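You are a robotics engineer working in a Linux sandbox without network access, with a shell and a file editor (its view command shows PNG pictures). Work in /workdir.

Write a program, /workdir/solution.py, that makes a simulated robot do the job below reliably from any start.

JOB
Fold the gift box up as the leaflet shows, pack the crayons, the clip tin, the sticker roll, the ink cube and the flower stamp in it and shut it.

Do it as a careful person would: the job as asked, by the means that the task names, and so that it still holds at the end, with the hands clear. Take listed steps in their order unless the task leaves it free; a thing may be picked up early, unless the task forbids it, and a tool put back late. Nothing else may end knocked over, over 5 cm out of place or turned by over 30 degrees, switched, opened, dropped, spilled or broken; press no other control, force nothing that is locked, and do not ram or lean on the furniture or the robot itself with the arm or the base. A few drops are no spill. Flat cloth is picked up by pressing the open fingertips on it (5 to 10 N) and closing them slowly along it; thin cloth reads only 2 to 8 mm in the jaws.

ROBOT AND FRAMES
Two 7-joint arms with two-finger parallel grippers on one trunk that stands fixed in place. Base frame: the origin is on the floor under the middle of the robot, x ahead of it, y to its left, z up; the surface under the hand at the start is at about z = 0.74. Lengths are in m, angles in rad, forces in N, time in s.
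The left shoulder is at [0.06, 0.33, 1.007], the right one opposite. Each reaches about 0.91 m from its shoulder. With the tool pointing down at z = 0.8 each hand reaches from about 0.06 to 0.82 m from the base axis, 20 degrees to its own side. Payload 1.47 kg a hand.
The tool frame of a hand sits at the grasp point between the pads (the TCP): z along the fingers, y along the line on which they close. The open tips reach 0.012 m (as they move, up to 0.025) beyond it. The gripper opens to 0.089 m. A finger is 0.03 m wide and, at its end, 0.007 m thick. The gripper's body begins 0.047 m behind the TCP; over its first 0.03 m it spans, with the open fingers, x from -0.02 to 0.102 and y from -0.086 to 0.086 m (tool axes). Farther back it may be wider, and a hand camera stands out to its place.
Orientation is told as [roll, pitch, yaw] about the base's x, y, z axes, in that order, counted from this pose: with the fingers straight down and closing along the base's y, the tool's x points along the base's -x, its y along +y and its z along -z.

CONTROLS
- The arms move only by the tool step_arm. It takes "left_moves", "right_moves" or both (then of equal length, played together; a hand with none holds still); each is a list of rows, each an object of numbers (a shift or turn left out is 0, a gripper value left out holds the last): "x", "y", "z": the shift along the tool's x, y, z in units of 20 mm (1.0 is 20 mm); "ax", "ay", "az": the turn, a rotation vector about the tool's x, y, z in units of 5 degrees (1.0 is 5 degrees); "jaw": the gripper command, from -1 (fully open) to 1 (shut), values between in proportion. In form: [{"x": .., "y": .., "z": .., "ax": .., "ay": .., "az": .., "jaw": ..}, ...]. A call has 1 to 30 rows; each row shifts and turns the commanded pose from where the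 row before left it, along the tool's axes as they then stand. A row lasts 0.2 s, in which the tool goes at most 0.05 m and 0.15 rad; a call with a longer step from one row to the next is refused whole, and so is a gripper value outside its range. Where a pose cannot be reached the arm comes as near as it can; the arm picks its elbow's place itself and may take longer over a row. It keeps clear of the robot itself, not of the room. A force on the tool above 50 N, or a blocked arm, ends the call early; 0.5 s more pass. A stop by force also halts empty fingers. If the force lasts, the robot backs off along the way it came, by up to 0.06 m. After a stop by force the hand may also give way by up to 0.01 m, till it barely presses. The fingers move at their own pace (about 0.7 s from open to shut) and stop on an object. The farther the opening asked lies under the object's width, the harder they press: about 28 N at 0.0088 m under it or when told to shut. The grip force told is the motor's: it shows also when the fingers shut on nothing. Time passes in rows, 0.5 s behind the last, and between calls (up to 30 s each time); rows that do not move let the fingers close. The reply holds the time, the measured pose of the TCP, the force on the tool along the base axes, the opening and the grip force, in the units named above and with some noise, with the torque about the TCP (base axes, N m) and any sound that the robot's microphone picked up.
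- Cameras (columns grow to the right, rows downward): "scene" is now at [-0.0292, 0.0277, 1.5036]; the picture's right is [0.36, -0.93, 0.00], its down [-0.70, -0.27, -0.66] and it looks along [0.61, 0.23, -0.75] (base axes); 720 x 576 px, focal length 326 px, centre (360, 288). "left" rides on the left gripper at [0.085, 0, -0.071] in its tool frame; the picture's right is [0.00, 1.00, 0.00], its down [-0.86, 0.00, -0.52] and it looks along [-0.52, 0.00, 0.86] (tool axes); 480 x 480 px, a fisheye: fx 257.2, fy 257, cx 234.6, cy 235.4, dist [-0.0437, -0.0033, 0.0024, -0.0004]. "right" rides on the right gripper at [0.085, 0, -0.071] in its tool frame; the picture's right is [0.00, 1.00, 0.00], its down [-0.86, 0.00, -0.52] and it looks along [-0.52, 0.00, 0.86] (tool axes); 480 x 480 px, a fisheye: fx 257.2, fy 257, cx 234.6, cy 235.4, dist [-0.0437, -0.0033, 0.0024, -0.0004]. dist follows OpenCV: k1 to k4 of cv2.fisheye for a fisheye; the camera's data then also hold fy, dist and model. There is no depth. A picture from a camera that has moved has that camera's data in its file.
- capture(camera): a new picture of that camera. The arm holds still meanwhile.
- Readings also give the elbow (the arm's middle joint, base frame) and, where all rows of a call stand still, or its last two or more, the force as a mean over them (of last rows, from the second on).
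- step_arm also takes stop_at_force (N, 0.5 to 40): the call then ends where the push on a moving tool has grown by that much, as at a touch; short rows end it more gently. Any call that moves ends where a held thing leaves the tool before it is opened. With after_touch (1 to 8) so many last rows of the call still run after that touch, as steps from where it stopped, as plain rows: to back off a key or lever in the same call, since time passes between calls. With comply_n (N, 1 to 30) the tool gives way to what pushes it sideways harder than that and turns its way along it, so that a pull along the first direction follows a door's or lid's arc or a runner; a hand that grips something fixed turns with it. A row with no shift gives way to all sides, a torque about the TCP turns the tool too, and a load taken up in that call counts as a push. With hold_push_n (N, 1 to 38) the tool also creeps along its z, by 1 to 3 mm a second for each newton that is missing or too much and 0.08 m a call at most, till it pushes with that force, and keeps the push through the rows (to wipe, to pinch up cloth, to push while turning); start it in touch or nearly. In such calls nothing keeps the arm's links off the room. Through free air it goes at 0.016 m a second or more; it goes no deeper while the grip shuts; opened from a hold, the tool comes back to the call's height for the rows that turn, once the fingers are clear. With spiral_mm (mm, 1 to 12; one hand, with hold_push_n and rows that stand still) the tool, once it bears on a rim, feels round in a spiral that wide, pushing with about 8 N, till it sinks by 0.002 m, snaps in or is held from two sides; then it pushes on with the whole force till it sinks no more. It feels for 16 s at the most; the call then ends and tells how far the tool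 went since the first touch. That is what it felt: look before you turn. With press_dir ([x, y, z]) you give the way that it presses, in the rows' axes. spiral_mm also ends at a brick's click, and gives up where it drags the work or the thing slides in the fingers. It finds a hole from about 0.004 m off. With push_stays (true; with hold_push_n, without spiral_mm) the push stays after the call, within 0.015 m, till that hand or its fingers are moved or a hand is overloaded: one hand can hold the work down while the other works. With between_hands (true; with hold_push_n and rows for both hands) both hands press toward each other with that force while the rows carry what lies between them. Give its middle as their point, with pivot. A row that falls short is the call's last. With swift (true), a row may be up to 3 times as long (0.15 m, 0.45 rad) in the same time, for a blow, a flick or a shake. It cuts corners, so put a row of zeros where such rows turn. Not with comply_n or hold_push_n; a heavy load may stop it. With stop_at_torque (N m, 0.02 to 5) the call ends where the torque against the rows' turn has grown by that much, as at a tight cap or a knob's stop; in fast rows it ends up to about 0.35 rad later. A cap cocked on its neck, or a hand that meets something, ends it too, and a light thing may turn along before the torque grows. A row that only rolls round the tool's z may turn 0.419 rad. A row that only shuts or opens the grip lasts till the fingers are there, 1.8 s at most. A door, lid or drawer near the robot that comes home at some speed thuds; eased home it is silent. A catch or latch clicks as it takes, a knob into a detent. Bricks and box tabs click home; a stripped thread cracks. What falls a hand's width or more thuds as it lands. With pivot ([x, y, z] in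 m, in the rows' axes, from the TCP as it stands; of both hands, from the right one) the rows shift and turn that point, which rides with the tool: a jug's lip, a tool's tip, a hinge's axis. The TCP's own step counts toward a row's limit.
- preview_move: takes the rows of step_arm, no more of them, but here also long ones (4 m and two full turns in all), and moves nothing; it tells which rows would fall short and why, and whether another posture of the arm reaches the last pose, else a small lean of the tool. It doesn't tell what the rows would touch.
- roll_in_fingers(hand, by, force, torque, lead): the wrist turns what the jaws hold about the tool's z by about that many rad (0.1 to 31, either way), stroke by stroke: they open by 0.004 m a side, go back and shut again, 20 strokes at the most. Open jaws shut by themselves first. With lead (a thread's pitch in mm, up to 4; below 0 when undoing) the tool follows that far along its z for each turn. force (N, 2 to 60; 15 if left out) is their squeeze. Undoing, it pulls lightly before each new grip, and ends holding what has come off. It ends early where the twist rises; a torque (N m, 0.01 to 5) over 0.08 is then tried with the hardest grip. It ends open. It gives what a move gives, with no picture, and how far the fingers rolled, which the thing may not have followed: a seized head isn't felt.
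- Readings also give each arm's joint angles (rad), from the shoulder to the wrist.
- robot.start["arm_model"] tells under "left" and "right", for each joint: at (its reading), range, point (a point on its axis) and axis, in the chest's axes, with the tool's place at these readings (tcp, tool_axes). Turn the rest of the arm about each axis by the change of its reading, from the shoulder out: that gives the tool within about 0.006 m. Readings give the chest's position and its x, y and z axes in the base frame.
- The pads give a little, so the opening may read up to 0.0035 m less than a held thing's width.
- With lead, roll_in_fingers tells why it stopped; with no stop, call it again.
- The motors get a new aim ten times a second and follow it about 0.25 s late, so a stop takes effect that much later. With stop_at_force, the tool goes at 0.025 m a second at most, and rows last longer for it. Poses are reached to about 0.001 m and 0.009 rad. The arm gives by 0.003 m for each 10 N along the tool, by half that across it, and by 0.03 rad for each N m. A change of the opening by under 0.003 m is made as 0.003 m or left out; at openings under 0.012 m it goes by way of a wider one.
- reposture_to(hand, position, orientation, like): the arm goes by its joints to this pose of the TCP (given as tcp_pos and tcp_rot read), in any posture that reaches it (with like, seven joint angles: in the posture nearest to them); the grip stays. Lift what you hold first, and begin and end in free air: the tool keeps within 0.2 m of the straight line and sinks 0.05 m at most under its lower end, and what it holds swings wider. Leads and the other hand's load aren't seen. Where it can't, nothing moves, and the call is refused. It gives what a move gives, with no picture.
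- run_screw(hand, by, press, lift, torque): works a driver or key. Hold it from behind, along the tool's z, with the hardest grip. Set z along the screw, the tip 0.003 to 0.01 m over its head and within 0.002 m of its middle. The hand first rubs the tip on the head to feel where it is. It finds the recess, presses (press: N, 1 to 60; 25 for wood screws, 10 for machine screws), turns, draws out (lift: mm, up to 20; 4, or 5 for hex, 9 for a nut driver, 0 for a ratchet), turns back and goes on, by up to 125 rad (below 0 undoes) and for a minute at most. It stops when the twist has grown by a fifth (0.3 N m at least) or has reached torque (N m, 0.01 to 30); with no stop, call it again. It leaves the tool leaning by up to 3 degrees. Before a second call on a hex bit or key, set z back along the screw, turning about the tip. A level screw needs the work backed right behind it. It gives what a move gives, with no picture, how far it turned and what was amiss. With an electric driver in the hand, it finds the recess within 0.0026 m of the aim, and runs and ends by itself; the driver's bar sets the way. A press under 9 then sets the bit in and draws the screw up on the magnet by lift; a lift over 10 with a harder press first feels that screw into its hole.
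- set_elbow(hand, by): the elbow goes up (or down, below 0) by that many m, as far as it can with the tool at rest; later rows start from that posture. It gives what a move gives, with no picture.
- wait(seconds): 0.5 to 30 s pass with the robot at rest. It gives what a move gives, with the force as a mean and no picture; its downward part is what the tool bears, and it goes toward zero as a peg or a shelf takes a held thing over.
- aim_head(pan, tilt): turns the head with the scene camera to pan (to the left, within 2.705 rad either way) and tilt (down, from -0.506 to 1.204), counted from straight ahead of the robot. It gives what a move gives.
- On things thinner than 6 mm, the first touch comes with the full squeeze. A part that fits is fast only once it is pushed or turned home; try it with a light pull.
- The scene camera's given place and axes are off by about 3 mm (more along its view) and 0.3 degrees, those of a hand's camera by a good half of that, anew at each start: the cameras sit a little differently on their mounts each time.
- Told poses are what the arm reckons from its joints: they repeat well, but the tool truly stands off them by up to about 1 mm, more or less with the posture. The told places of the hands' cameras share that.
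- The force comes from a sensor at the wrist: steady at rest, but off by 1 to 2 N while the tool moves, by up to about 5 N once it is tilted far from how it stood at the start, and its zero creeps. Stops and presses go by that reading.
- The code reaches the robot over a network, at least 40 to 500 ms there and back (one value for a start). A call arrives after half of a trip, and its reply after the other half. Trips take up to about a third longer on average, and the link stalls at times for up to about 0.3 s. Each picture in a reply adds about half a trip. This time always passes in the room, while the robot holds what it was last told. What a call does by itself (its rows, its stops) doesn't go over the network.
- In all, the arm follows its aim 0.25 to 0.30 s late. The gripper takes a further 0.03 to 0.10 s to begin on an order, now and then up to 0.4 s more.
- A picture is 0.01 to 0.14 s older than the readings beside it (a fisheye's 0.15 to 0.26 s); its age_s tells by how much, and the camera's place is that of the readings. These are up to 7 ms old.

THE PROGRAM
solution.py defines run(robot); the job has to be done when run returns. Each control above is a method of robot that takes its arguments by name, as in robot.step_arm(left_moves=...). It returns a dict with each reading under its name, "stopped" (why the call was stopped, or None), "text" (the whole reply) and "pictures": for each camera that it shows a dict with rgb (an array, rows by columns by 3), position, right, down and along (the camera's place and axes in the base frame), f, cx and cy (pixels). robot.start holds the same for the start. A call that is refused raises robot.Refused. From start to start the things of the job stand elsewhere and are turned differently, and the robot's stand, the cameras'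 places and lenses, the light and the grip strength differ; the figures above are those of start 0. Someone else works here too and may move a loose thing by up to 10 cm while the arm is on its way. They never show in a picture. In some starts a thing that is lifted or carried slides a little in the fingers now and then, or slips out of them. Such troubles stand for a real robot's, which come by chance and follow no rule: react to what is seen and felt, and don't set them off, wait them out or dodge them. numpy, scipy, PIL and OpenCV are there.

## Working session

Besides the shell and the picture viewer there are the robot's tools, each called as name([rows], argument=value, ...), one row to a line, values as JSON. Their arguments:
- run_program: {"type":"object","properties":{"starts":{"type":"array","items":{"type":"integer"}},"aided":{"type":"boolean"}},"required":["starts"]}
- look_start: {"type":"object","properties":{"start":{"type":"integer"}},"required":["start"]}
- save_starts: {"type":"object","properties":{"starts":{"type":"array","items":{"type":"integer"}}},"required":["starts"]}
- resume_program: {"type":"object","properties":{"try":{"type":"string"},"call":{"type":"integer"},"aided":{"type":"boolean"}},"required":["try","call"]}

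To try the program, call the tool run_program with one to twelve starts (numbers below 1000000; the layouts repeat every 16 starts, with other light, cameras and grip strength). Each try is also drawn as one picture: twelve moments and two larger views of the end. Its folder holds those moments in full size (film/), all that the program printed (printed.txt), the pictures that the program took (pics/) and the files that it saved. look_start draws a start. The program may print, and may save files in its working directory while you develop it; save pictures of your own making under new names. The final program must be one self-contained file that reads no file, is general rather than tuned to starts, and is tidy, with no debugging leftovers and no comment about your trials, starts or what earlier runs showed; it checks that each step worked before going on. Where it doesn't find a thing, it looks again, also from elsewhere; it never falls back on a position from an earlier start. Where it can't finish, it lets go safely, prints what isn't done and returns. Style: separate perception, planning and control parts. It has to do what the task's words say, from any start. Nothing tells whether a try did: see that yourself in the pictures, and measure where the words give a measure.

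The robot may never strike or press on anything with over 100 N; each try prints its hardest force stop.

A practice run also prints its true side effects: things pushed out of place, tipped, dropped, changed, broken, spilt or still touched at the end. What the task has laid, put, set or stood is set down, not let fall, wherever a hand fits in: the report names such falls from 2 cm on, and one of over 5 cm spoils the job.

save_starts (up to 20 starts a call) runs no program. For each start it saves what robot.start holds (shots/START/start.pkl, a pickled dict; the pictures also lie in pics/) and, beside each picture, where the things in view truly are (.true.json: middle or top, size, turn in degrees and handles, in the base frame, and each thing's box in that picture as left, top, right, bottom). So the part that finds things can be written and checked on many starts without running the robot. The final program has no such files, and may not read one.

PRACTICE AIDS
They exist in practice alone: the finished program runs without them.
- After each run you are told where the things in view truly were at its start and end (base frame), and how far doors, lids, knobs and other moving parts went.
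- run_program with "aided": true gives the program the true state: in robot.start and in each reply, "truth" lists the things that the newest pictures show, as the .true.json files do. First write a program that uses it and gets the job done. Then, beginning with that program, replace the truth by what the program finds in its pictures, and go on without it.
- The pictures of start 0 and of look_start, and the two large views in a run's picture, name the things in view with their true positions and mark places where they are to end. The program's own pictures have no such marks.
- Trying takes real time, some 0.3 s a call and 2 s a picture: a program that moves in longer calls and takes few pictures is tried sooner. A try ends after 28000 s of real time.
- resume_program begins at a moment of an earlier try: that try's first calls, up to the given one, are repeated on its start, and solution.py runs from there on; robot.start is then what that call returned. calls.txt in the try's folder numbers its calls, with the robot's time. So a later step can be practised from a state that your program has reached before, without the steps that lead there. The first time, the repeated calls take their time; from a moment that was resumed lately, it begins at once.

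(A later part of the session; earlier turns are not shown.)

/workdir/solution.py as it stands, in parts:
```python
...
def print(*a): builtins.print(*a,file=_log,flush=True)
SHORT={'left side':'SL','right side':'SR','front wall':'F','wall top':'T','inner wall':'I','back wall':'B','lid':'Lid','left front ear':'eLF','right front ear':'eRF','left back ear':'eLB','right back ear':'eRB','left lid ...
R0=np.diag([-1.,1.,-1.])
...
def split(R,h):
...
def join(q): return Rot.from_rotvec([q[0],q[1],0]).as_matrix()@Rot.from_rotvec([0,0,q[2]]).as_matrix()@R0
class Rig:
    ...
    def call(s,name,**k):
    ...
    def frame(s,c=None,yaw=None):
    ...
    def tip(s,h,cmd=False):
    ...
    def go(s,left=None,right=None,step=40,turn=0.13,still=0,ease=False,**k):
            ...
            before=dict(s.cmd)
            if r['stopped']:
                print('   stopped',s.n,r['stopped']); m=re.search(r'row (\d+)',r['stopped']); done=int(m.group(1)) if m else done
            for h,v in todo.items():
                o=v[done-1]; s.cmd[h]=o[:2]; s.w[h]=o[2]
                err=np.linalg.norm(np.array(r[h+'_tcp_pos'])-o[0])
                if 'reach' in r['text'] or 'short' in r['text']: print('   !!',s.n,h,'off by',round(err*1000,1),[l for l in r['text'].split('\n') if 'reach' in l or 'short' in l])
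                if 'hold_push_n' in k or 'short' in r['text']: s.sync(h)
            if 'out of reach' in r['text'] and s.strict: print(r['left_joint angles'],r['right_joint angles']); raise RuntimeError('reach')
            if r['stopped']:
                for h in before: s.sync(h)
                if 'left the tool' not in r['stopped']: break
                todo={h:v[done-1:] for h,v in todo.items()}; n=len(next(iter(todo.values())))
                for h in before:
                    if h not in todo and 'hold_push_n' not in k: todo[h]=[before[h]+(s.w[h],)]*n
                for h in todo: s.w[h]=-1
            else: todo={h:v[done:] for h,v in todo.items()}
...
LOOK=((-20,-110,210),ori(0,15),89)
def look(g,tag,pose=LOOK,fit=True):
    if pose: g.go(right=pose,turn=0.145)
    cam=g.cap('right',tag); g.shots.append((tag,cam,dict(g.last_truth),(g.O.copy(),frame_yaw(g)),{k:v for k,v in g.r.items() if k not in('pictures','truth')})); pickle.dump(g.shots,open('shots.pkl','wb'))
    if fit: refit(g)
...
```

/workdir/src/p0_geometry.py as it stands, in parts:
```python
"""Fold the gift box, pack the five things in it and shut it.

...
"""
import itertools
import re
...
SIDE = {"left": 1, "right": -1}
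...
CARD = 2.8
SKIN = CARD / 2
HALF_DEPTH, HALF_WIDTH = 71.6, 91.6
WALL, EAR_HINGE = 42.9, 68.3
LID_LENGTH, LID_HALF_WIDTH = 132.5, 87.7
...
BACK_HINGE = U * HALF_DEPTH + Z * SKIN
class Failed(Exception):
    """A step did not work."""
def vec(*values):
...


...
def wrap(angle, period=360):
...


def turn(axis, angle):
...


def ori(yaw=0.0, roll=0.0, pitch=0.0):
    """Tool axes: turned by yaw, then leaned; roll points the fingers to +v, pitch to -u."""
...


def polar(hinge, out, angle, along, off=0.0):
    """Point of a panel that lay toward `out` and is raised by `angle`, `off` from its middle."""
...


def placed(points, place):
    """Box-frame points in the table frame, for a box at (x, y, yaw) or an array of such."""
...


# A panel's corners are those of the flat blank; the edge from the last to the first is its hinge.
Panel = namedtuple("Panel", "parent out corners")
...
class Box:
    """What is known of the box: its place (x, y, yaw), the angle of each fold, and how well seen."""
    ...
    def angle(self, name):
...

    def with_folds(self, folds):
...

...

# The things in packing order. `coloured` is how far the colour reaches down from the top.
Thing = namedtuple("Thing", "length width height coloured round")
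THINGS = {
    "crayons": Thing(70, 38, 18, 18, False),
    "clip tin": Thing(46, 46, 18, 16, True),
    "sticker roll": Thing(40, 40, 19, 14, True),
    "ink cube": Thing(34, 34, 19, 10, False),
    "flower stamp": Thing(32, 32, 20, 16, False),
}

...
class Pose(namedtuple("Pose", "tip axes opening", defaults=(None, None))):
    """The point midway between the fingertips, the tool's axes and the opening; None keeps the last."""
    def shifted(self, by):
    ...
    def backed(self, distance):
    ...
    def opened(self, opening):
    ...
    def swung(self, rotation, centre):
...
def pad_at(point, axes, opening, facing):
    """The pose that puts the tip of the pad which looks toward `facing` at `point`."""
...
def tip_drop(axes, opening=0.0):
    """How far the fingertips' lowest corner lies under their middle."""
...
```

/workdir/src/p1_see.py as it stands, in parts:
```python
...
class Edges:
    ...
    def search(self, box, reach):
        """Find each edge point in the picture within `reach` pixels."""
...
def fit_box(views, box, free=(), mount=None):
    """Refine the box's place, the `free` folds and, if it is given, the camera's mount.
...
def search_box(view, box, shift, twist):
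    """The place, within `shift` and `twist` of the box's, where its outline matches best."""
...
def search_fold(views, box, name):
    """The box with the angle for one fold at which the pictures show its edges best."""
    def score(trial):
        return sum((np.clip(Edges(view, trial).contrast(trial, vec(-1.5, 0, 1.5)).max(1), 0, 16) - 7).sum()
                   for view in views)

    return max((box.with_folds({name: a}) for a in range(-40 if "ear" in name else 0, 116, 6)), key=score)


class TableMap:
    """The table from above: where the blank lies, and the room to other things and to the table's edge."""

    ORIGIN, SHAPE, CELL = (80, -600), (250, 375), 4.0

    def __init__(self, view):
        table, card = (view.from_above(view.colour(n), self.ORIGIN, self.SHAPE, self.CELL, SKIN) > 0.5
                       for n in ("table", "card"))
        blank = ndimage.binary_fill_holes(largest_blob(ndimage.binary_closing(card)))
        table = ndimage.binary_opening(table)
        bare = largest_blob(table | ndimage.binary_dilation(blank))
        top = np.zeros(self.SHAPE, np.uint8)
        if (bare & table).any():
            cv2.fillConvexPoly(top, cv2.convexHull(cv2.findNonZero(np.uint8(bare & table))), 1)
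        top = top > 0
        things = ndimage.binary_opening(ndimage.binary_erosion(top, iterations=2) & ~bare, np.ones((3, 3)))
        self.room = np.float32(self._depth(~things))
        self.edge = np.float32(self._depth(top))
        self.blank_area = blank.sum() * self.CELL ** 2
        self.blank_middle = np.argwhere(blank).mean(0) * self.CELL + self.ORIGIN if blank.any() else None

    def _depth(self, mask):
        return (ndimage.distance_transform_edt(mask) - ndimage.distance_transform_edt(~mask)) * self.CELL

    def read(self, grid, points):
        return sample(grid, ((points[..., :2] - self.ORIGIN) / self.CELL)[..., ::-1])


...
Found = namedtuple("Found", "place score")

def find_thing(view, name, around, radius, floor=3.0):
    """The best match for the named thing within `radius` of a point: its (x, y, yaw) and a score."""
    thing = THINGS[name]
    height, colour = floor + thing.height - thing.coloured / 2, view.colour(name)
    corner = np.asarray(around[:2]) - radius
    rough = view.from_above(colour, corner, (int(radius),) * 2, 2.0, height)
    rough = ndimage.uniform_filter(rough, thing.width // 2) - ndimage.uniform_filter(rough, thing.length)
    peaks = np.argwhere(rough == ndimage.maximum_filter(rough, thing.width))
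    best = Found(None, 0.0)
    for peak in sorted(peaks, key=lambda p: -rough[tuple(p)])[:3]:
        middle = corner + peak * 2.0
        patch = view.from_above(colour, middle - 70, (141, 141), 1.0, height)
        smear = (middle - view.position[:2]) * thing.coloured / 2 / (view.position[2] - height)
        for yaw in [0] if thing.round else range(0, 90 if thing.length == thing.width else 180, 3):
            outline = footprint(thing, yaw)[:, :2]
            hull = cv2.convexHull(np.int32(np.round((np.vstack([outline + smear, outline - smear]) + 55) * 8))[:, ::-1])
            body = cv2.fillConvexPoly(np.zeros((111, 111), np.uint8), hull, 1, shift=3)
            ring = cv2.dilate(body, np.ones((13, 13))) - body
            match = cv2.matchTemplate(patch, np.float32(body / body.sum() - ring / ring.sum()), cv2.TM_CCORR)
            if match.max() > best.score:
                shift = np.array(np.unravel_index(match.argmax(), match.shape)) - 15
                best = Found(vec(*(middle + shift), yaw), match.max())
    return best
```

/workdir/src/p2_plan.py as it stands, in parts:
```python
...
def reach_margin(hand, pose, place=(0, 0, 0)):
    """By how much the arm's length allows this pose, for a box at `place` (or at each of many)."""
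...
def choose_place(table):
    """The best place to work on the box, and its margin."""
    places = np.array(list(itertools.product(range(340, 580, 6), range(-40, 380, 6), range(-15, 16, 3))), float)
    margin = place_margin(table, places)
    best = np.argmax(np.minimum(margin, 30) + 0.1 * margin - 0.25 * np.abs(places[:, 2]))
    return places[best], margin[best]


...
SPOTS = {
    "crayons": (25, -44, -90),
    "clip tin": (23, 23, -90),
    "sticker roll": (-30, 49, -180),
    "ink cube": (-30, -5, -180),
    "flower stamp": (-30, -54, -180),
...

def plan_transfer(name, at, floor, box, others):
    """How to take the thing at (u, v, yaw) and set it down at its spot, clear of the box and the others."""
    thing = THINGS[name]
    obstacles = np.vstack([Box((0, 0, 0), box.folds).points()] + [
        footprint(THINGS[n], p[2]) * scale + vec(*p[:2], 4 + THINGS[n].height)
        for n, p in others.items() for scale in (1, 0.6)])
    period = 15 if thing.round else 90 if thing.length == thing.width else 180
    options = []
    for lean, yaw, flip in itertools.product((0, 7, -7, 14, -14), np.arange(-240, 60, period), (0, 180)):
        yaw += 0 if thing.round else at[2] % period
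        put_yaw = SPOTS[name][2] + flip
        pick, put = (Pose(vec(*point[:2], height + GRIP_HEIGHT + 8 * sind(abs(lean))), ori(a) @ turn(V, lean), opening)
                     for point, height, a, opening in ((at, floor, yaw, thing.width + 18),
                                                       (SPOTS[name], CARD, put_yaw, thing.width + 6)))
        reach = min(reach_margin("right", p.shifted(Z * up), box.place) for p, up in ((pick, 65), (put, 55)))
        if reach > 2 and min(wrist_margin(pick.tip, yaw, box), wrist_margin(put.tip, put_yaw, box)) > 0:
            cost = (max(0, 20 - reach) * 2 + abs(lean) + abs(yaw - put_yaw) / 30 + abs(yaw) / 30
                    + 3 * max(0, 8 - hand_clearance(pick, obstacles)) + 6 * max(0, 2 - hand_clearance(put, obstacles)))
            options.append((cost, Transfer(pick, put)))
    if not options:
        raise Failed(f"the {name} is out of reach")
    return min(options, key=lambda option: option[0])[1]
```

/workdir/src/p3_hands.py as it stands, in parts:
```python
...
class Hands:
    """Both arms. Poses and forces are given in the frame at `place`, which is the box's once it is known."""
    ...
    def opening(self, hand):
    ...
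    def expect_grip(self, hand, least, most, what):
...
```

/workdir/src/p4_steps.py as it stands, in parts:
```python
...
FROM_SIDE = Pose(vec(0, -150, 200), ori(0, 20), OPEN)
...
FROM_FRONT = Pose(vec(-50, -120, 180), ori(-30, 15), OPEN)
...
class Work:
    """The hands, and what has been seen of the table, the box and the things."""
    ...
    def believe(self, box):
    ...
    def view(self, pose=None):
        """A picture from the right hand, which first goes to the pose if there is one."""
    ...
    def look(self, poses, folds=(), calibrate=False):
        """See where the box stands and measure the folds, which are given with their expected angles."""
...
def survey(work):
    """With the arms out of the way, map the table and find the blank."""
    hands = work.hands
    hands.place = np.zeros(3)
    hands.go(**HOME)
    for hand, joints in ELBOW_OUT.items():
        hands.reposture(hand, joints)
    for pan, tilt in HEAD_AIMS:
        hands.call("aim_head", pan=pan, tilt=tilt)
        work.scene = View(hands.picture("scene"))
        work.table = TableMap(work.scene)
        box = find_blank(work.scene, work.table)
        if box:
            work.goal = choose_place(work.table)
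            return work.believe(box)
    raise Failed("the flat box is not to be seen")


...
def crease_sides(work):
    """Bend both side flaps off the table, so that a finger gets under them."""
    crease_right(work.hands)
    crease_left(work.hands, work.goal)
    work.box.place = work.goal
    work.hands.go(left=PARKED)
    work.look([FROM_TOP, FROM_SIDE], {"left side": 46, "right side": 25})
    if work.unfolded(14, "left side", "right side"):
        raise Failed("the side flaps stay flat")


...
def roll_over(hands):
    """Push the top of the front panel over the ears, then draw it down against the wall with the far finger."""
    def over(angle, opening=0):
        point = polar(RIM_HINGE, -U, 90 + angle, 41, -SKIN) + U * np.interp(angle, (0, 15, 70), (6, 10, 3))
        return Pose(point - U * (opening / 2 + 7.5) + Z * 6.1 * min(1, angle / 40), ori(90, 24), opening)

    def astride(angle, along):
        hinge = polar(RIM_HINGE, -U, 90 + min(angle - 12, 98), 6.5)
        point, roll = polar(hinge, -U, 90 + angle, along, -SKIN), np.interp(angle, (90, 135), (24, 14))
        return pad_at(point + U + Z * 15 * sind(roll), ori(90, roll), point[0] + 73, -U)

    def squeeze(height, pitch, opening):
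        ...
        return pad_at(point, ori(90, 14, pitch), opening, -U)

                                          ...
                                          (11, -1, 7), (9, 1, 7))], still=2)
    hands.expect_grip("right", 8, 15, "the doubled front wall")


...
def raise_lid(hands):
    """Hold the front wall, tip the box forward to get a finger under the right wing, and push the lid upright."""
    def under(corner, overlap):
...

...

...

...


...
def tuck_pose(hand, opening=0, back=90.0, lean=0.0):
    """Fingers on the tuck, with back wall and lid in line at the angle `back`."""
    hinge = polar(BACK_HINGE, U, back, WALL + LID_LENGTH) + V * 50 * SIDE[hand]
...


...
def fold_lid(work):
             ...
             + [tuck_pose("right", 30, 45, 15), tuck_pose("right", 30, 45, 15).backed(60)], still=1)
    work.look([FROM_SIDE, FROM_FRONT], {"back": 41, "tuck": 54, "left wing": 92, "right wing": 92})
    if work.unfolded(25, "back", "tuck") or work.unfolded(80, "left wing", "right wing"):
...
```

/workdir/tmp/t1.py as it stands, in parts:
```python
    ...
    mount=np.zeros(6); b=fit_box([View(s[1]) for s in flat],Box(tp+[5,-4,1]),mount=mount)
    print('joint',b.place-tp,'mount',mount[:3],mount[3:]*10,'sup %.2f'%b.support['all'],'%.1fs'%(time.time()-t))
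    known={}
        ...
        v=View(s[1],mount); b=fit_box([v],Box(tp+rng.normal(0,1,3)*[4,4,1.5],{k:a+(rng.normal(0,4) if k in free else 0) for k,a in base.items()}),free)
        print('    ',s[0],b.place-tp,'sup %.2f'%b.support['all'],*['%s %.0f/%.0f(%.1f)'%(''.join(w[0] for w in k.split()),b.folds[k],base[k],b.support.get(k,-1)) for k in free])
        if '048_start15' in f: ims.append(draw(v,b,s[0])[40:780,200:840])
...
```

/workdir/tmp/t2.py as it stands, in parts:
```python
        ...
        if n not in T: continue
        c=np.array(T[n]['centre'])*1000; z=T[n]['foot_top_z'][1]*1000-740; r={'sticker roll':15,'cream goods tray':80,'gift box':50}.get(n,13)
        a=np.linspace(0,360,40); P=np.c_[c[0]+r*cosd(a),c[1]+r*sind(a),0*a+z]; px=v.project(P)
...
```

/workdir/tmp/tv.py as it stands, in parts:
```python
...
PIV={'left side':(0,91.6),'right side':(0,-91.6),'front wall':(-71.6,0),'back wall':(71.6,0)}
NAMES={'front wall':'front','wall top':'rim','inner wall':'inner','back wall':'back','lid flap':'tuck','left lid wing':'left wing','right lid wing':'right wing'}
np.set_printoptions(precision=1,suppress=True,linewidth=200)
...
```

```bash
cd /workdir && cat > src/p5_pack.py <<'E'


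# ---- Packing ----

TRAY_FLOOR = 4.0
HOVER, CARRY, CROSS = 65.0, 29.0, 51.0


def in_frame(place, box):
    """A table-frame (x, y, yaw) in the box's frame."""
    return turn(Z, -box.place[2]) @ (place - box.place)


def floor_under(work, name):
    u, v, _ = in_frame(work.things[name], work.box)
    return CARD if abs(u) < HALF_DEPTH and abs(v) < HALF_WIDTH else TRAY_FLOOR


def search_thing(work, name):
    """Look for a thing from higher up, and from several sides."""
    last = in_frame(work.things.get(name, placed([-V * 270], work.box.place)[0]), work.box)
    for around in (last, last, np.zeros(3), -V * 220, -V * 350):
        for pose in vantages(around, work.box):
            found = find_thing(work.view(pose), name, placed([around * [1, 1, 0]], work.box.place)[0], 220, work.table)
            if found.score > 0.42:
                work.things[name] = found.place
                return
    raise Failed(f"the {name} is not to be seen")


def aim_at(work, name):
    """Hover over the thing until it is where the fingers will come down."""
    for _ in range(5):
        if name not in work.things:
            search_thing(work, name)
        at = in_frame(work.things[name], work.box)
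        others = {n: in_frame(place, work.box) for n, place in work.things.items() if n != name}
        pick, put = plan_transfer(name, at, floor_under(work, name), work.box, others)
        found = find_thing(work.view(pick.shifted(Z * HOVER)), name, work.things[name], 110, work.table)
        if found.score < 0.42:
            search_thing(work, name)
            continue
        work.things[name] = found.place
        u, v, yaw = in_frame(found.place, work.box) - at
        twist = 0 if THINGS[name].round else wrap(yaw, THINGS[name].symmetry)
        if np.hypot(u, v) < 12 and abs(twist) < 15:
            return pick.swung(turn(Z, twist), pick.tip).shifted(vec(u, v, 0)), put
    raise Failed(f"the {name} does not stay where it was seen")


def transfer(work, name):
    """Take the thing, carry it low, and set it down on the box's floor."""
    def check_grip():
        hands.expect_grip("right", width - 7, width + 4, "the " + name)

    hands, width = work.hands, THINGS[name].width
    pick, put = aim_at(work, name)
    hands.go(right=[pick.shifted(Z * HOVER), pick.shifted(Z * 28)], still=1)
    if hands.go(right=pick, touch=8, still=1):
        raise Failed(f"the fingers come down on something beside the {name}")
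    hands.go(right=[pick.opened(width + 2), pick.opened(width - 9)], still=2)
    check_grip()
    carried = put.opened(width - 9)
    gate = carried.shifted(V * (-HALF_WIDTH - 55 - put.tip[1]))
    route = [gate.shifted(Z * CARRY), gate.shifted(Z * CROSS)] if floor_under(work, name) == TRAY_FLOOR else []
    hands.go(right=[Pose(pick.tip + Z * CARRY)] + route + [carried.shifted(Z * CROSS)], step=25, still=1)
    work.things[name] = placed([put.tip], work.box.place)[0]
    check_grip()
    box = measure_box([work.view()], work.box)
    if box:
        work.believe(box)
    hands.go(right=[carried.shifted(Z * CROSS), carried.shifted(Z * 26)], still=1)
    hands.go(right=carried.shifted(-Z * 3), touch=4, still=1)
    down = hands.pose("right").opened(put.opening)
    hands.go(right=[down] * 3 + [down.shifted(Z * 15), put.shifted(Z * HOVER)], still=1)


def pack(work, name):
    hands = work.hands
    try:
        transfer(work, name)
    except Failed:
        set_down(hands, THINGS[name].width)
        raise
    finally:
        work.things.setdefault(name, work.box.place)
    found = find_thing(work.view(), name, work.things[name], 110, work.table)
    if found.score > 0.3:
        work.things[name] = found.place
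    if found.score < 0.3 or np.hypot(*(in_frame(found.place, work.box)[:2] - SPOTS[name][:2])) > 14:
        raise Failed(f"the {name} is not at its place in the box")
    hands.go(right=Pose(hands.aim("right").tip * [1, 0, 1] + vec(0, -150, 10)))


def set_down(hands, width):
    """Put down whatever the right hand still holds, and rise."""
    pose = hands.pose("right")
    if pose.opening < width and hands.opening("right") > pose.opening + 2:
        hands.go(right=Pose(pose.tip * [1, 1, 0] + Z * 8), touch=4)
    pose = hands.pose("right").opened(max(hands.opening("right"), width) + 6)
    hands.go(right=[pose] * 3 + [Pose(pose.tip * [1, 1, 0] + Z * max(pose.tip[2], 80))])


# ---- Shutting ----

def on_lid(back, lid, along):
    return polar(polar(BACK_HINGE, U, back, WALL), U, back + lid, along, -SKIN)


def shut(work):
    """Push the lid over from behind, while the right hand guides the tuck in behind the front wall."""
    def guide(u, z, lean):
        axes = turn(V, -lean) @ ori(0, 18)
        return Pose(vec(u, 0, z + tip_drop(ori(0, 18), 24)) + axes[:, 0] * 15, axes, 24)

    def behind(back):
        return pad_at(on_lid(back, 0, LID_LENGTH) + vec(8, 0, -22), ori(90, -8), 0, U)

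    def pushing(lid, along, lean, opening=68):
        axes, outward = turn(V, lean) @ ori(90), polar(0, U, 90 + lid, 0, -1)
        return pad_at(on_lid(90, lid, along) + outward * max(0, -7 * axes[:, 1] @ outward), axes, opening, U)

    def astride(lid, force):
        lean = np.degrees(np.arccos((74 - on_lid(90, lid, 62)[0]) / 68))
        return pushing(lid, 62, lean).shifted(-give @ Z * force)

    hands = work.hands
    waiting, first = guide(-74, 22, 18), behind(min(work.box.angle("back"), 40) - 5)
    hands.go(right=[Pose(vec(-60, -130, 130)), waiting.backed(70)])
    hands.go(right=[waiting.shifted(-U * 8), waiting], ease=True)
    hands.go(left=first.shifted(vec(25, 0, 140)))
    hands.go(left=first.shifted(U * 25))
    hands.call("set_elbow", hand="left", by=0.15)
    hands.go(left=[first] + [behind(back) for back in range(40, 91, 5)], step=20)
    marks = (0, 20, 35, 50, 58, 64)
    hands.go(left=[pushing(lid, np.interp(lid, marks, (108, 105, 88, 68, 60, 56)),
                           np.interp(lid, marks, (5, 12, 20, 26, 29, 29)), min(68, 3.4 * lid)) for lid in range(4, 65, 4)],
             step=20)
    give = hands.give("left")
    hands.go(left=astride(64, 3), step=4, still=1)
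    hands.go(right=[guide(-92, 35, 15), guide(-94, 92, 5), guide(-86, 92, 5)], step=20)
    hands.go(right=[guide(u, z, 5) for u, z in ((-77, 83), (-67, 75), (-57, 70), (-49, 68))], step=6, still=1)
    for lid, force, u, z in ((69, 4, -53, 58), (74, 5, -57, 50), (78, 6, -60, 49), (81, 6, -62, 49)):
        hands.go(left=astride(lid, force), right=guide(u, z, 5), step=4, still=1)
    hands.go(right=[guide(-80, 55, 10), guide(-90, 110, 10)])
    hands.go(left=[astride(85, 7), astride(85, 7), astride(90, 8)], step=4, still=2)
    off = astride(90, 0)
    hands.go(left=[off, off.shifted(vec(5, 0, 8)), off.shifted(vec(25, 0, 70))], step=15)
    hands.go(left=Pose(vec(40, 220, 230), ori(60, -10)), right=FROM_FRONT)
    work.box.folds.update({"tuck": 88, "left wing": 90, "right wing": 90})
    work.look([FROM_FRONT, FROM_SIDE], {"back": 89, "lid": 92})
    if work.box.angle("back") + work.box.angle("lid") < 176:
        raise Failed("the lid does not stay shut")
E
cat > src/p6_run.py <<'E'


# ======================================================================================
# Run
# ======================================================================================

STEPS = [
    ("lay the box out", lay_out),
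    ("crease the side flaps", crease_sides),
    ("fold the side walls up", fold_sides),
    ("fold the left ears in", fold_left_ears),
    ("fold the right ears in", fold_right_ears),
    ("fold and latch the front wall", fold_front),
    ("fold back wall, wings and tuck", fold_lid),
    *((f"pack the {name}", functools.partial(pack, name=name)) for name in THINGS),
    ("shut the lid", shut),
]


def run(robot):
    work = Work(robot)
    for index, (task, step) in enumerate(STEPS):
        try:
            step(work)
        except (Failed, robot.Refused) as trouble:
            print(f"Stopped, since {trouble}. Not done:", "; ".join(task for task, _ in STEPS[index:]))
            return
    print("The box is folded, packed and shut.")
E
python3 - <<'E'
import re
def sub(f,a,b):
    s=open(f).read(); assert a in s,(f,a); open(f,'w').write(s.replace(a,b))
sub('src/p0_geometry.py','import itertools','import functools\nimport itertools')
sub('src/p0_geometry.py','''# The things in packing order. `coloured` is how far the colour reaches down from the top.
Thing = namedtuple("Thing", "length width height coloured round")
THINGS = {
    "crayons": Thing(70, 38, 18, 18, False),
    "clip tin": Thing(46, 46, 18, 16, True),
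    "sticker roll": Thing(40, 40, 19, 14, True),
    "ink cube": Thing(34, 34, 19, 10, False),
    "flower stamp": Thing(32, 32, 20, 16, False),
}''','''# The things in packing order. `coloured` is how far the colour reaches down from the top, and
# `symmetry` the turn after which a thing is the same to grip.
Thing = namedtuple("Thing", "length width height coloured round symmetry")
THINGS = {
    "crayons": Thing(70, 38, 18, 18, False, 180),
    "clip tin": Thing(46, 46, 18, 16, True, 15),
    "sticker roll": Thing(40, 40, 19, 14, True, 15),
    "ink cube": Thing(34, 34, 19, 10, False, 90),
    "flower stamp": Thing(32, 32, 20, 16, False, 90),
}''')
sub('src/p0_geometry.py','''# A panel's corners''','''def near(place, other, shift, twist):
    return np.hypot(*(place - other)[:2]) < shift and abs(place[2] - other[2]) < twist


# A panel's corners''')
sub('src/p1_see.py','''class TableMap:''','''def measure_box(views, box, free=(), mount=None):
    """The box as the views show it, sought ever more widely round what is expected; None if not found."""
    for shift, twist in ((24, 8), (120, 24)):
        for rough in (box, search_box(views[-1], box, shift, twist))[shift > 24:]:
            fitted = fit_box(views, rough, free, mount)
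            unsure = [name for name in free if fitted.support[name] < 0.4]
            for name in unsure:
                fitted = search_fold(views, fitted, name)
            if unsure:
                fitted = fit_box(views, fitted, free, mount)
            if fitted.support["all"] > 0.6:
                return fitted
    return None


class TableMap:''')
sub('src/p1_see.py','def find_thing(view, name, around, radius, floor=3.0):','def find_thing(view, name, around, radius, table, floor=3.0):')
sub('src/p1_see.py','''    best = Found(None, 0.0)''','''    peaks = peaks[table.read(table.edge, corner + peaks * 2.0) > 0]
    best = Found(None, 0.0)''')
sub('src/p1_see.py','range(0, 90 if thing.length == thing.width else 180, 3)','range(0, thing.symmetry, 3)')
sub('src/p2_plan.py','"""The best place to work on the box, and its margin."""','"""The best place to work on the box."""')
sub('src/p2_plan.py','return places[best], margin[best]','return places[best]')
sub('src/p2_plan.py','''    period = 15 if thing.round else 90 if thing.length == thing.width else 180
''','')
sub('src/p2_plan.py','np.arange(-240, 60, period), (0, 180)):','np.arange(-240, 60, thing.symmetry), (0, 180)):')
sub('src/p2_plan.py','at[2] % period','at[2] % thing.symmetry')
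sub('src/p2_plan.py','''def plan_transfer(''','''def vantages(point, box):
    """Two poses in reach from which the right hand's camera sees round this point of the box's frame."""
    poses = []
    for yaw in (-20, -100):
        options = [Pose(vec(min(point[0], 60) + u, point[1] + v, 160), ori(yaw, 10), 89.0)
                   for u, v in itertools.product((0, -50, 50), repeat=2)]
        poses.append(max(options, key=lambda p: min(reach_margin("right", p, box.place), 30)))
    return poses


def plan_transfer(''')
sub('src/p4_steps.py','''            work.goal = choose_place(work.table)
''','''            work.goal = choose_place(work.table)
            found = {name: find_thing(work.scene, name, vec(450, -100), 330, work.table) for name in THINGS}
            work.things = {name: place for name, (place, score) in found.items() if score > 0.35}
''')
E
cat > src/dbg.py <<'E'


# ================= development layer (not part of the final program) =================
import pickle, sys, time, glob, builtins, traceback, os
np.set_printoptions(precision=1,suppress=True,linewidth=200)
_log=open('log.txt','w')
def log(*a): builtins.print(*a,file=_log,flush=True)
SHORT={'left side':'SL','right side':'SR','front':'F','rim':'T','inner':'I','back':'B','lid':'Lid','left front ear':'eLF','right front ear':'eRF','left back ear':'eLB','right back ear':'eRB','left wing':'wL','right wing':'wR','tuck':'Tk'}
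PIV={'left side':(0,91.6),'right side':(0,-91.6),'front wall':(-71.6,0),'back wall':(71.6,0)}
NAMES={'front wall':'front','wall top':'rim','inner wall':'inner','back wall':'back','lid flap':'tuck','left lid wing':'left wing','right lid wing':'right wing'}
def truth_pose(T):
    b=T['gift box']; A=[(0,0)]; Bq=[b['centre'][:2]]; y=np.radians(wrap(b['yaw']+90))
    for n,p in PIV.items():
        t=T.get('gift box '+n)
        if t: A.append(p); Bq.append(t['pivot'][:2])
    A=np.array(A)/1000; Bq=np.array(Bq); a=A-A.mean(0); q=Bq-Bq.mean(0)
    if len(A)>2: y=np.clip(np.arctan2((a[:,0]*q[:,1]-a[:,1]*q[:,0]).sum(),(a*q).sum()),y-0.0087,y+0.0087)
    c,s=np.cos(y),np.sin(y); return np.r_[(Bq.mean(0)-np.array([[c,-s],[s,c]])@A.mean(0))*1000,np.degrees(y)]
def truth_folds(T): return {NAMES.get(n[9:],n[9:]):t['now'] for n,t in T.items() if 'now' in t}
class D: n=0; T={}; known={}; shots=[]; work=None; step=''
def _where():
    f=sys._getframe(2); out=[]
    while f and len(out)<2:
        n=f.f_code.co_name
        if n not in('go','_play','call','_call','picture','view','_look','_view','run','_run','<listcomp>','attempt'): out.append(n)
        f=f.f_back
    return '<'.join(out)
def _angs(h):
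    if 'gift box' not in D.T: return ''
    b=D.T['gift box']; c=turn(Z,-h.place[2])@(truth_pose(D.T)-h.place)
    return ' '.join('%s=%.0f'%a for a in sorted((SHORT[n],a) for n,a in truth_folds(D.T).items() if abs(a)>1.5))+' box %.0f,%.0f y%.0f t%.0f'%(*c,b['tilt'])
_call0=Hands.call
def _call(self,control,**k):
    D.n+=1; c0=self.clicks; r=_call0(self,control,**k); tr=r.get('truth')
    if tr:
        D.T={t['name']:t for t in (tr.get('things',tr) if isinstance(tr,dict) else tr)}; D.known.update(truth_folds(D.T))
    f=lambda v:','.join('%.1f'%x for x in v)
    if control!='capture':
        log('#%d'%D.n,_where(),*['|%s %s F %s o%.1f'%(h[0],f(self.pose(h).tip),f(self.force(h)),self.opening(h)) for h in SIDE if h+'_moves' in k or np.linalg.norm(self.force(h))>3],'|',_angs(self))
    for l in r['text'].split('\n'):
        if re.search('heard|reach|stopped|short',l): log('    !!',l[:200])
    if 'out of reach' in r['text']: log('    joints',r['left_joint angles'],r['right_joint angles'])
    if control=='capture':
        p=dict(r['pictures'][k['camera']]); D.shots.append(dict(n=D.n,step=D.step,where=_where(),pic=p,T=dict(D.T),known=dict(D.known),place=self.place.copy(),mount=D.work.mount.copy(),aims={h:tuple(a) for h,a in self.aims.items()},folds=dict(D.work.box.folds) if D.work.box else None))
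    return r
Hands.call=_call
_look0=Work.look
def _look(self,poses,folds=(),calibrate=False):
    t=time.process_time(); n0=len(D.shots); exp=self.box.with_folds(dict(folds))
    try: _look0(self,poses,folds,calibrate); b=self.box
    except Failed:
        b=None
        if not USE_TRUTH: raise
    finally:
        for s in D.shots[n0:]: s.update(group=D.shots[n0]['n'],expected=(exp.place,exp.folds),free=list(folds))
    tp=truth_pose(D.T) if 'gift box' in D.T else None
    if b: log('  LOOK',D.step,'views',len(D.shots)-n0,'err',b.place-tp if tp is not None else b.place,'sup %.2f'%b.support['all'],*['%s %.0f/%.0f(%.1f)'%(SHORT[n],b.angle(n),D.known.get(n,-99),b.support[n]) for n in folds],'%.1fs'%(time.process_time()-t),*(['mount',self.mount] if calibrate else []))
    else: log('  LOOK FAILED',D.step)
    if USE_TRUTH and tp is not None: self.believe(Box(tp,{**exp.folds,**{n:D.known[n] for n in folds if n in truth_folds(D.T)}}))
Work.look=_look
_find0=find_thing
def find_thing(view,name,*a,**k):
    f=_find0(view,name,*a,**k); t=D.T.get(name)
    log('  FIND',name,'%.2f'%f.score,f.place,*(['err',f.place[:2]-np.array(t['centre'][:2])*1000,'%.0f'%wrap(f.place[2]-t['yaw'],THINGS[name].symmetry),'z',t['foot_top_z'],'tilt',t['tilt']] if t and f.place is not None else []))
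    return f
def _state(w): return dict(n=D.n,known=D.known,mount=w.mount,table=w.table.__dict__ if w.table else None,box=(w.box.place,w.box.folds) if w.box else None,goal=w.goal,things=w.things,place=w.hands.place,clicks=w.hands.clicks,aims={h:tuple(a) for h,a in w.hands.aims.items()},model=w.hands.model,tcp=w.hands.reading['right_tcp_pos'],time=w.hands.reading['time_s'],extra={k:v for k,v in w.__dict__.items() if k not in('hands','mount','scene','table','box','goal','things')})
_init0=Work.__init__
def _init(self,robot):
    _init0(self,robot); D.work=self
    if robot.start['time_s']>0:
        best=min(((abs(s['time']-robot.start['time_s'])+1000*np.abs(np.subtract(s['tcp'],robot.start['right_tcp_pos'])).sum(),i,s) for f in glob.glob('/workdir/runs/%s/state.pkl'%RESUME) for i,s in pickle.load(open(f,'rb')).items()),key=lambda x:x[0])
        log('resume',best[:2]); s=best[2]; del STEPS[:best[1]]; D.n=s['n']; D.known=s['known']; D.first=best[1]
        self.mount=s['mount']; self.table=TableMap.__new__(TableMap); self.table.__dict__=s['table']; self.box=Box(*s['box']); self.goal=s['goal']; self.things=s['things']; self.__dict__.update(s['extra'])
        h=self.hands; h.place=s['place']; h.clicks=s['clicks']; h.aims={k:Pose(*a) for k,a in s['aims'].items()}; h.model=s['model']
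Work.__init__=_init
_states={}
def _wrap(i,task,step):
    def f(work):
        D.step=task; log('== STEP',i,task,'from call',D.n,'t=%.0f'%work.hands.reading['time_s'])
        if i not in _states: _states[i]=pickle.loads(pickle.dumps(_state(work))); pickle.dump(_states,open('state.pkl','wb'))
        if i>=STOP_AT: raise SystemExit
        try: step(work)
        except Exception as e: log('== TROUBLE',task,repr(e)); raise
    return f
STEPS[:]=[(s[0],_wrap(i,s[0],s[1]))+tuple(s[2:]) for i,s in enumerate(STEPS)]
_run=run
def run(robot):
    try: _run(robot)
    except SystemExit: pass
    finally:
        log('== END calls',D.n,'t=%.0f'%D.work.hands.reading['time_s']); pickle.dump(D.shots,open('shots.pkl','wb'))
E
cat > build.sh <<'E'
#!/bin/bash
# ./build.sh final | ./build.sh [truth=0/1] [stop_at] [resume glob]
cd /workdir; cat src/p[0-6]_*.py > solution.py
if [ "$1" != final ]; then printf '\nUSE_TRUTH=%s; STOP_AT=%s; RESUME="%s"\n' "${1:-0}" "${2:-99}" "${3:-*}" >> solution.py; cat src/dbg.py >> solution.py; [ -f src/exp.py ] && cat src/exp.py >> solution.py; fi
python3 -m pyflakes solution.py 2>/dev/null | head; python3 -c "compile(open('/workdir/solution.py').read(),'s','exec')"
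E
chmod +x build.sh; ./build.sh 1; wc -l solution.py; python3 -m pyflakes --version; python3 -c "
import os;os.chdir('/tmp');exec(open('/workdir/solution.py').read())"
```

```text
1560 solution.py
python3.13: No module named pyflakes
```

run_program(starts=[15,9,1,5], aided=true)

```text
start 15: the program ran to its end; ended at 391 s after 156 calls; force stops 0; side effects: none; picture: runs/050_start15/film.png
truly, at the start (base frame, m): gift box middle [0.594, 0.256, 0.741], turned -118.0 degrees; crayons middle [0.46, 0.004, 0.753], turned -3.0 degrees; gift box inside top [0.595, 0.255, 0.743], turned -118.0 degrees; clip tin middle [0.418, -0.147, 0.753], turned 11.0 degrees; sticker roll middle [0.506, -0.071, 0.753], turned 1.0 degrees; ink cube middle [0.508, -0.146, 0.753], turned -5.0 degrees; flower stamp middle [0.416, -0.072, 0.754], turned 9.0 degrees; gift box right front ear middle [0.457, 0.2, 0.741], turned to -0.0 degrees (shut 90.0, open 0.0); gift box front wall middle [0.511, 0.3, 0.741], turned to -0.0 degrees (shut 90.0, open 0.0); gift box wall top middle [0.489, 0.311, 0.741], turned to -0.0 degrees (shut 90.0, open 0.0); gift box inner wall middle [0.468, 0.322, 0.741], turned to 0.0 degrees (shut 90.0, open 0.0); gift box right side middle [0.541, 0.156, 0.741], turned to 0.0 degrees (shut 90.0, open 0.0); cream goods tray middle [0.461, -0.071, 0.745], turned 1.0 degrees; gift box left front ear middle [0.562, 0.4, 0.741], turned to -0.0 degrees (shut 90.0, open 0.0); rag middle [0.577, -0.317, 0.75], its own corners [[0.436, -0.217, 0.741], [0.438, -0.39, 0.744], [0.723, -0.439, 0.741], [0.712, -0.225, 0.741]], 58% lying open; gift box right back ear middle [0.623, 0.113, 0.741], turned to 0.0 degrees (shut 90.0, open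 0.0)
truly, at the end (base frame, m): gift box middle [0.44, 0.242, 0.741], turned -93.0 degrees; crayons middle [0.46, 0.004, 0.753], turned -3.0 degrees; gift box inside top [0.442, 0.242, 0.743], turned -93.0 degrees; clip tin middle [0.418, -0.147, 0.753], turned 11.0 degrees; sticker roll middle [0.507, -0.071, 0.753], turned 1.0 degrees; ink cube middle [0.508, -0.146, 0.753], turned -5.0 degrees; flower stamp middle [0.417, -0.072, 0.754], turned 9.0 degrees; cream goods tray middle [0.462, -0.071, 0.745], turned 1.0 degrees; gift box right side middle [0.436, 0.15, 0.763], turned to 88.8 degrees (shut 90.0, open 0.0); gift box right lid wing middle [0.58, 0.148, 0.828], turned to 91.7 degrees (shut 90.0, open 0.0); gift box right back ear middle [0.507, 0.171, 0.763], turned to 85.0 degrees (shut 90.0, open 0.0); gift box right front ear middle [0.369, 0.181, 0.764], turned to 89.5 degrees (shut 90.0, open 0.0); gift box back wall middle [0.528, 0.238, 0.756], turned to 40.3 degrees (shut 90.0, open 0.0); gift box wall top middle [0.372, 0.245, 0.785], turned to 84.9 degrees (shut 90.0, open 0.0); gift box inner wall middle [0.376, 0.245, 0.764], turned to 94.2 degrees (shut 90.0, open 0.0); gift box lid middle [0.593, 0.234, 0.815], turned to 2.5 degrees (shut 90.0, open 0.0)
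truly, parts that move: gift box right front ear turns from 90 (shut) to 0 (open) degrees: -0 at the start, -49.7 to 157.2 on the way, 89.5 at the end; gift box front wall turns from 90 (shut) to 0 (open) degrees: -0 at the start, -0 to 90.8 on the way, 89.3 at the end; gift box wall top turns from 90 (shut) to 0 (open) degrees: -0 at the start, -0 to 97.8 on the way, 84.9 at the end; gift box inner wall turns from 90 (shut) to 0 (open) degrees: 0 at the start, 0 to 108.8 on the way, 94.2 at the end; gift box right side turns from 90 (shut) to 0 (open) degrees: 0 at the start, -0.1 to 152.5 on the way, 88.8 at the end; gift box left front ear turns from 90 (shut) to 0 (open) degrees: -0 at the start, -72.6 to 156.3 on the way, 89.5 at the end; gift box right back ear turns from 90 (shut) to 0 (open) degrees: 0 at the start, -49.6 to 164.4 on the way, 85 at the end; gift box left side turns from 90 (shut) to 0 (open) degrees: 0 at the start, -0.1 to 159.1 on the way, 88.8 at the end
Stopped, since the fingers come down on something beside the crayons. Not done: pack the crayons; pack the clip tin; pack the sticker roll; pack the ink cube; pack the flower stamp; shut the lid

start 9: the program ran to its end; ended at 79 s after 40 calls; force stops 0; side effects: none; picture: runs/050_start9/film.png
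truly, at the start (base frame, m): gift box middle [0.616, 0.32, 0.741], turned -86.0 degrees; crayons middle [0.454, -0.032, 0.753], turned 110.0 degrees; gift box inside top [0.617, 0.32, 0.743], turned -86.0 degrees; clip tin middle [0.609, -0.011, 0.753], turned 124.0 degrees; sticker roll middle [0.503, 0.04, 0.753], turned 114.0 degrees; ink cube middle [0.572, 0.071, 0.753], turned 108.0 degrees; flower stamp middle [0.54, -0.042, 0.754], turned 122.0 degrees; gift box left front ear middle [0.512, 0.426, 0.741], turned to -0.0 degrees (shut 90.0, open 0.0); gift box front wall middle [0.523, 0.314, 0.741], turned to -0.0 degrees (shut 90.0, open 0.0); gift box wall top middle [0.498, 0.312, 0.741], turned to -0.0 degrees (shut 90.0, open 0.0); gift box inner wall middle [0.473, 0.31, 0.741], turned to 0.0 degrees (shut 90.0, open 0.0); cream goods tray middle [0.522, -0.001, 0.745], turned 114.0 degrees; gift box left side middle [0.607, 0.433, 0.741], turned to 0.0 degrees (shut 90.0, open 0.0); gift box right front ear middle [0.529, 0.201, 0.741], turned to -0.0 degrees (shut 90.0, open 0.0); gift box left back ear middle [0.7, 0.44, 0.741], turned to 0.0 degrees (shut 90.0, open 0.0); gift box back wall middle [0.709, 0.327, 0.741], turned to -0.0 degrees (shut 90.0, open 0.0)
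truly, at the end (base frame, m): gift box middle [0.616, 0.32, 0.741], turned -86.0 degrees; crayons middle [0.454, -0.032, 0.753], turned 110.0 degrees; gift box inside top [0.617, 0.32, 0.743], turned -86.0 degrees; clip tin middle [0.609, -0.011, 0.753], turned 124.0 degrees; sticker roll middle [0.503, 0.04, 0.753], turned 114.0 degrees; ink cube middle [0.572, 0.071, 0.753], turned 108.0 degrees; flower stamp middle [0.54, -0.042, 0.754], turned 122.0 degrees; gift box inner wall middle [0.473, 0.31, 0.741], turned to 0.0 degrees (shut 90.0, open 0.0); gift box left front ear middle [0.512, 0.426, 0.741], turned to -0.0 degrees (shut 90.0, open 0.0); gift box wall top middle [0.498, 0.312, 0.741], turned to -0.0 degrees (shut 90.0, open 0.0); gift box front wall middle [0.523, 0.314, 0.741], turned to -0.0 degrees (shut 90.0, open 0.0); rag middle [0.577, -0.267, 0.75], its own corners [[0.436, -0.167, 0.741], [0.438, -0.34, 0.744], [0.723, -0.389, 0.741], [0.712, -0.175, 0.741]], 58% lying open; gift box left side middle [0.607, 0.433, 0.741], turned to 0.0 degrees (shut 90.0, open 0.0)
truly, parts that move: gift box left front ear turns from 90 (shut) to 0 (open) degrees: -0 at the start, -0 to -0 on the way, -0 at the end; gift box front wall turns from 90 (shut) to 0 (open) degrees: -0 at the start, -0 to -0 on the way, -0 at the end; gift box wall top turns from 90 (shut) to 0 (open) degrees: -0 at the start, -0 to -0 on the way, -0 at the end; gift box inner wall turns from 90 (shut) to 0 (open) degrees: 0 at the start, 0 to 0 on the way, 0 at the end; gift box left side turns from 90 (shut) to 0 (open) degrees: 0 at the start, 0 to 0 on the way, 0 at the end; gift box right front ear turns from 90 (shut) to 0 (open) degrees: -0 at the start, -0 to -0 on the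 way, -0 at the end; gift box left back ear turns from 90 (shut) to 0 (open) degrees: 0 at the start, 0 to 0 on the way, 0 at the end; gift box back wall turns from 90 (shut) to 0 (open) degrees: -0 at the start, -0 to -0 on the way, -0 at the end
Stopped, since the flat box does not slide to where it can be folded. Not done: lay the box out; crease the side flaps; fold the side walls up; fold the left ears in; fold the right ears in; fold and latch the front wall; fold back wall, wings and tuck; pack the crayons; pack the clip tin; pack the sticker roll; pack the ink cube; pack the flower stamp; shut the lid

start 1: the program ran to its end; ended at 67 s after 40 calls; force stops 0; side effects: none; picture: runs/050_start1/film.png
truly, at the start (base frame, m): gift box middle [0.454, 0.232, 0.741], turned -113.0 degrees; crayons middle [0.572, -0.065, 0.753], turned -112.0 degrees; gift box inside top [0.455, 0.231, 0.743], turned -113.0 degrees; clip tin middle [0.443, 0.023, 0.753], turned -98.0 degrees; sticker roll middle [0.487, -0.085, 0.753], turned -108.0 degrees; ink cube middle [0.416, -0.062, 0.753], turned -114.0 degrees; flower stamp middle [0.514, 0.001, 0.754], turned -100.0 degrees; cream goods tray middle [0.501, -0.042, 0.745], turned -108.0 degrees; rag middle [0.527, -0.317, 0.75], its own corners [[0.386, -0.217, 0.741], [0.388, -0.391, 0.744], [0.672, -0.44, 0.741], [0.662, -0.225, 0.741]], 58% lying open; gift box right back ear middle [0.494, 0.092, 0.741], turned to 0.0 degrees (shut 90.0, open 0.0); gift box right lid wing middle [0.582, 0.064, 0.741], turned to 0.0 degrees (shut 90.0, open 0.0); gift box right side middle [0.409, 0.128, 0.741], turned to 0.0 degrees (shut 90.0, open 0.0); gift box front wall middle [0.368, 0.269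, 0.741], turned to -0.0 degrees (shut 90.0, open 0.0); gift box right front ear middle [0.321, 0.166, 0.741], turned to -0.0 degrees (shut 90.0, open 0.0); gift box wall top middle [0.345, 0.279, 0.741], turned to -0.0 degrees (shut 90.0, open 0.0); gift box back wall middle [0.539, 0.195, 0.741], turned to -0.0 degrees (shut 90.0, open 0.0)
truly, at the end (base frame, m): gift box middle [0.454, 0.232, 0.741], turned -113.0 degrees; crayons middle [0.572, -0.065, 0.753], turned -112.0 degrees; gift box inside top [0.455, 0.231, 0.743], turned -113.0 degrees; clip tin middle [0.443, 0.023, 0.753], turned -98.0 degrees; sticker roll middle [0.487, -0.085, 0.753], turned -108.0 degrees; ink cube middle [0.416, -0.062, 0.753], turned -114.0 degrees; flower stamp middle [0.514, 0.001, 0.754], turned -100.0 degrees; gift box left front ear middle [0.411, 0.374, 0.741], turned to -0.0 degrees (shut 90.0, open 0.0); rag middle [0.527, -0.317, 0.75], its own corners [[0.386, -0.217, 0.741], [0.388, -0.391, 0.744], [0.672, -0.44, 0.741], [0.662, -0.225, 0.741]], 58% lying open; gift box left side middle [0.499, 0.336, 0.741], turned to 0.0 degrees (shut 90.0, open 0.0); gift box wall top middle [0.345, 0.279, 0.741], turned to -0.0 degrees (shut 90.0, open 0.0); gift box inner wall middle [0.323, 0.289, 0.741], turned to -0.0 degrees (shut 90.0, open 0.0); gift box front wall middle [0.368, 0.269, 0.741], turned to -0.0 degrees (shut 90.0, open 0.0); gift box left back ear middle [0.583, 0.299, 0.741], turned to 0.0 degrees (shut 90.0, open 0.0)
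truly, parts that move: gift box right back ear turns from 90 (shut) to 0 (open) degrees: 0 at the start, 0 to 0 on the way, 0 at the end; gift box right lid wing turns from 90 (shut) to 0 (open) degrees: 0 at the start, 0 to 0 on the way, 0 at the end; gift box right side turns from 90 (shut) to 0 (open) degrees: 0 at the start, 0 to 0 on the way, 0 at the end; gift box front wall turns from 90 (shut) to 0 (open) degrees: -0 at the start, -0 to -0 on the way, -0 at the end; gift box right front ear turns from 90 (shut) to 0 (open) degrees: -0 at the start, -0 to -0 on the way, -0 at the end; gift box wall top turns from 90 (shut) to 0 (open) degrees: -0 at the start, -0 to -0 on the way, -0 at the end; gift box back wall turns from 90 (shut) to 0 (open) degrees: -0 at the start, -0 to -0 on the way, -0 at the end; gift box left front ear turns from 90 (shut) to 0 (open) degrees: -0 at the start, -0 to -0 on the way, -0 at the end
Stopped, since the flat box does not slide to where it can be folded. Not done: lay the box out; crease the side flaps; fold the side walls up; fold the left ears in; fold the right ears in; fold and latch the front wall; fold back wall, wings and tuck; pack the crayons; pack the clip tin; pack the sticker roll; pack the ink cube; pack the flower stamp; shut the lid

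start 5: the program ran to its end; ended at 186 s after 79 calls; force stops 0; side effects: swap right front ear is still touched; swap left side is still touched; picture: runs/050_start5/film.png
truly, at the start (base frame, m): gift box middle [0.398, 0.176, 0.741], turned -95.0 degrees; crayons middle [0.459, -0.086, 0.753], turned -97.0 degrees; gift box inside top [0.399, 0.175, 0.743], turned -95.0 degrees; clip tin middle [0.312, -0.033, 0.753], turned -83.0 degrees; sticker roll middle [0.382, -0.127, 0.753], turned -93.0 degrees; ink cube middle [0.307, -0.122, 0.753], turned -99.0 degrees; flower stamp middle [0.387, -0.037, 0.754], turned -85.0 degrees; rag middle [0.427, -0.367, 0.75], its own corners [[0.286, -0.267, 0.741], [0.288, -0.44, 0.744], [0.573, -0.489, 0.741], [0.562, -0.275, 0.741]], 58% lying open; cream goods tray middle [0.385, -0.082, 0.745], turned -93.0 degrees; gift box back wall middle [0.491, 0.168, 0.741], turned to -0.0 degrees (shut 90.0, open 0.0); gift box right side middle [0.388, 0.063, 0.741], turned to 0.0 degrees (shut 90.0, open 0.0); gift box right back ear middle [0.481, 0.055, 0.741], turned to 0.0 degrees (shut 90.0, open 0.0); gift box left side middle [0.407, 0.288, 0.741], turned to 0.0 degrees (shut 90.0, open 0.0); gift box front wall middle [0.305, 0.183, 0.741], turned to -0.0 degrees (shut 90.0, open 0.0); gift box left back ear middle [0.499, 0.28, 0.741], turned to 0.0 degrees (shut 90.0, open 0.0); gift box lid middle [0.578, 0.161, 0.741], turned to 0.0 degrees (shut 90.0, open 0.0)
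truly, at the end (base frame, m): gift box middle [0.38, 0.194, 0.742], turned -99.0 degrees; crayons middle [0.459, -0.086, 0.753], turned -97.0 degrees; gift box inside top [0.382, 0.193, 0.743], turned -99.0 degrees; clip tin middle [0.312, -0.033, 0.753], turned -83.0 degrees; sticker roll middle [0.382, -0.127, 0.753], turned -93.0 degrees; ink cube middle [0.307, -0.122, 0.753], turned -99.0 degrees; flower stamp middle [0.387, -0.037, 0.754], turned -85.0 degrees; gift box left side middle [0.394, 0.284, 0.763], turned to 90.1 degrees (shut 90.0, open 0.0); gift box right front ear middle [0.297, 0.138, 0.765], turned to 76.9 degrees (shut 90.0, open 0.0); gift box left back ear middle [0.459, 0.25, 0.763], turned to 87.3 degrees (shut 90.0, open 0.0); gift box left front ear middle [0.32, 0.268, 0.763], turned to 83.5 degrees (shut 90.0, open 0.0); gift box front wall middle [0.288, 0.208, 0.742], turned to 0.1 degrees (shut 90.0, open 0.0); gift box right side middle [0.367, 0.101, 0.763], turned to 84.8 degrees (shut 90.0, open 0.0); gift box wall top middle [0.264, 0.211, 0.742], turned to -0.0 degrees (shut 90.0, open 0.0); gift box inner wall middle [0.239, 0.215, 0.742], turned to -0.0 degrees (shut 90.0, open 0.0); gift box back wall middle [0.473, 0.18, 0.742], turned to -0.1 degrees (shut 90.0, open 0.0)
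truly, parts that move: gift box back wall turns from 90 (shut) to 0 (open) degrees: -0 at the start, -0.3 to 11.7 on the way, -0.1 at the end; gift box right side turns from 90 (shut) to 0 (open) degrees: 0 at the start, -0.1 to 153.8 on the way, 84.8 at the end; gift box right back ear turns from 90 (shut) to 0 (open) degrees: 0 at the start, -54.7 to 0.4 on the way, -24.8 at the end; gift box left side turns from 90 (shut) to 0 (open) degrees: 0 at the start, -0.1 to 158.6 on the way, 90.1 at the end; gift box front wall turns from 90 (shut) to 0 (open) degrees: -0 at the start, -0 to 1.1 on the way, 0.1 at the end; gift box left back ear turns from 90 (shut) to 0 (open) degrees: 0 at the start, -71.1 to 167.3 on the way, 87.3 at the end; gift box lid turns from 90 (shut) to 0 (open) degrees: 0 at the start, -0.1 to 0.2 on the way, -0.1 at the end; gift box left front ear turns from 90 (shut) to 0 (open) degrees: -0 at the start, -71.1 to 160.6 on the way, 83.5 at the end
Stopped, since a pose is out of reach. Not done: fold the right ears in; fold and latch the front wall; fold back wall, wings and tuck; pack the crayons; pack the clip tin; pack the sticker roll; pack the ink cube; pack the flower stamp; shut the lid
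```

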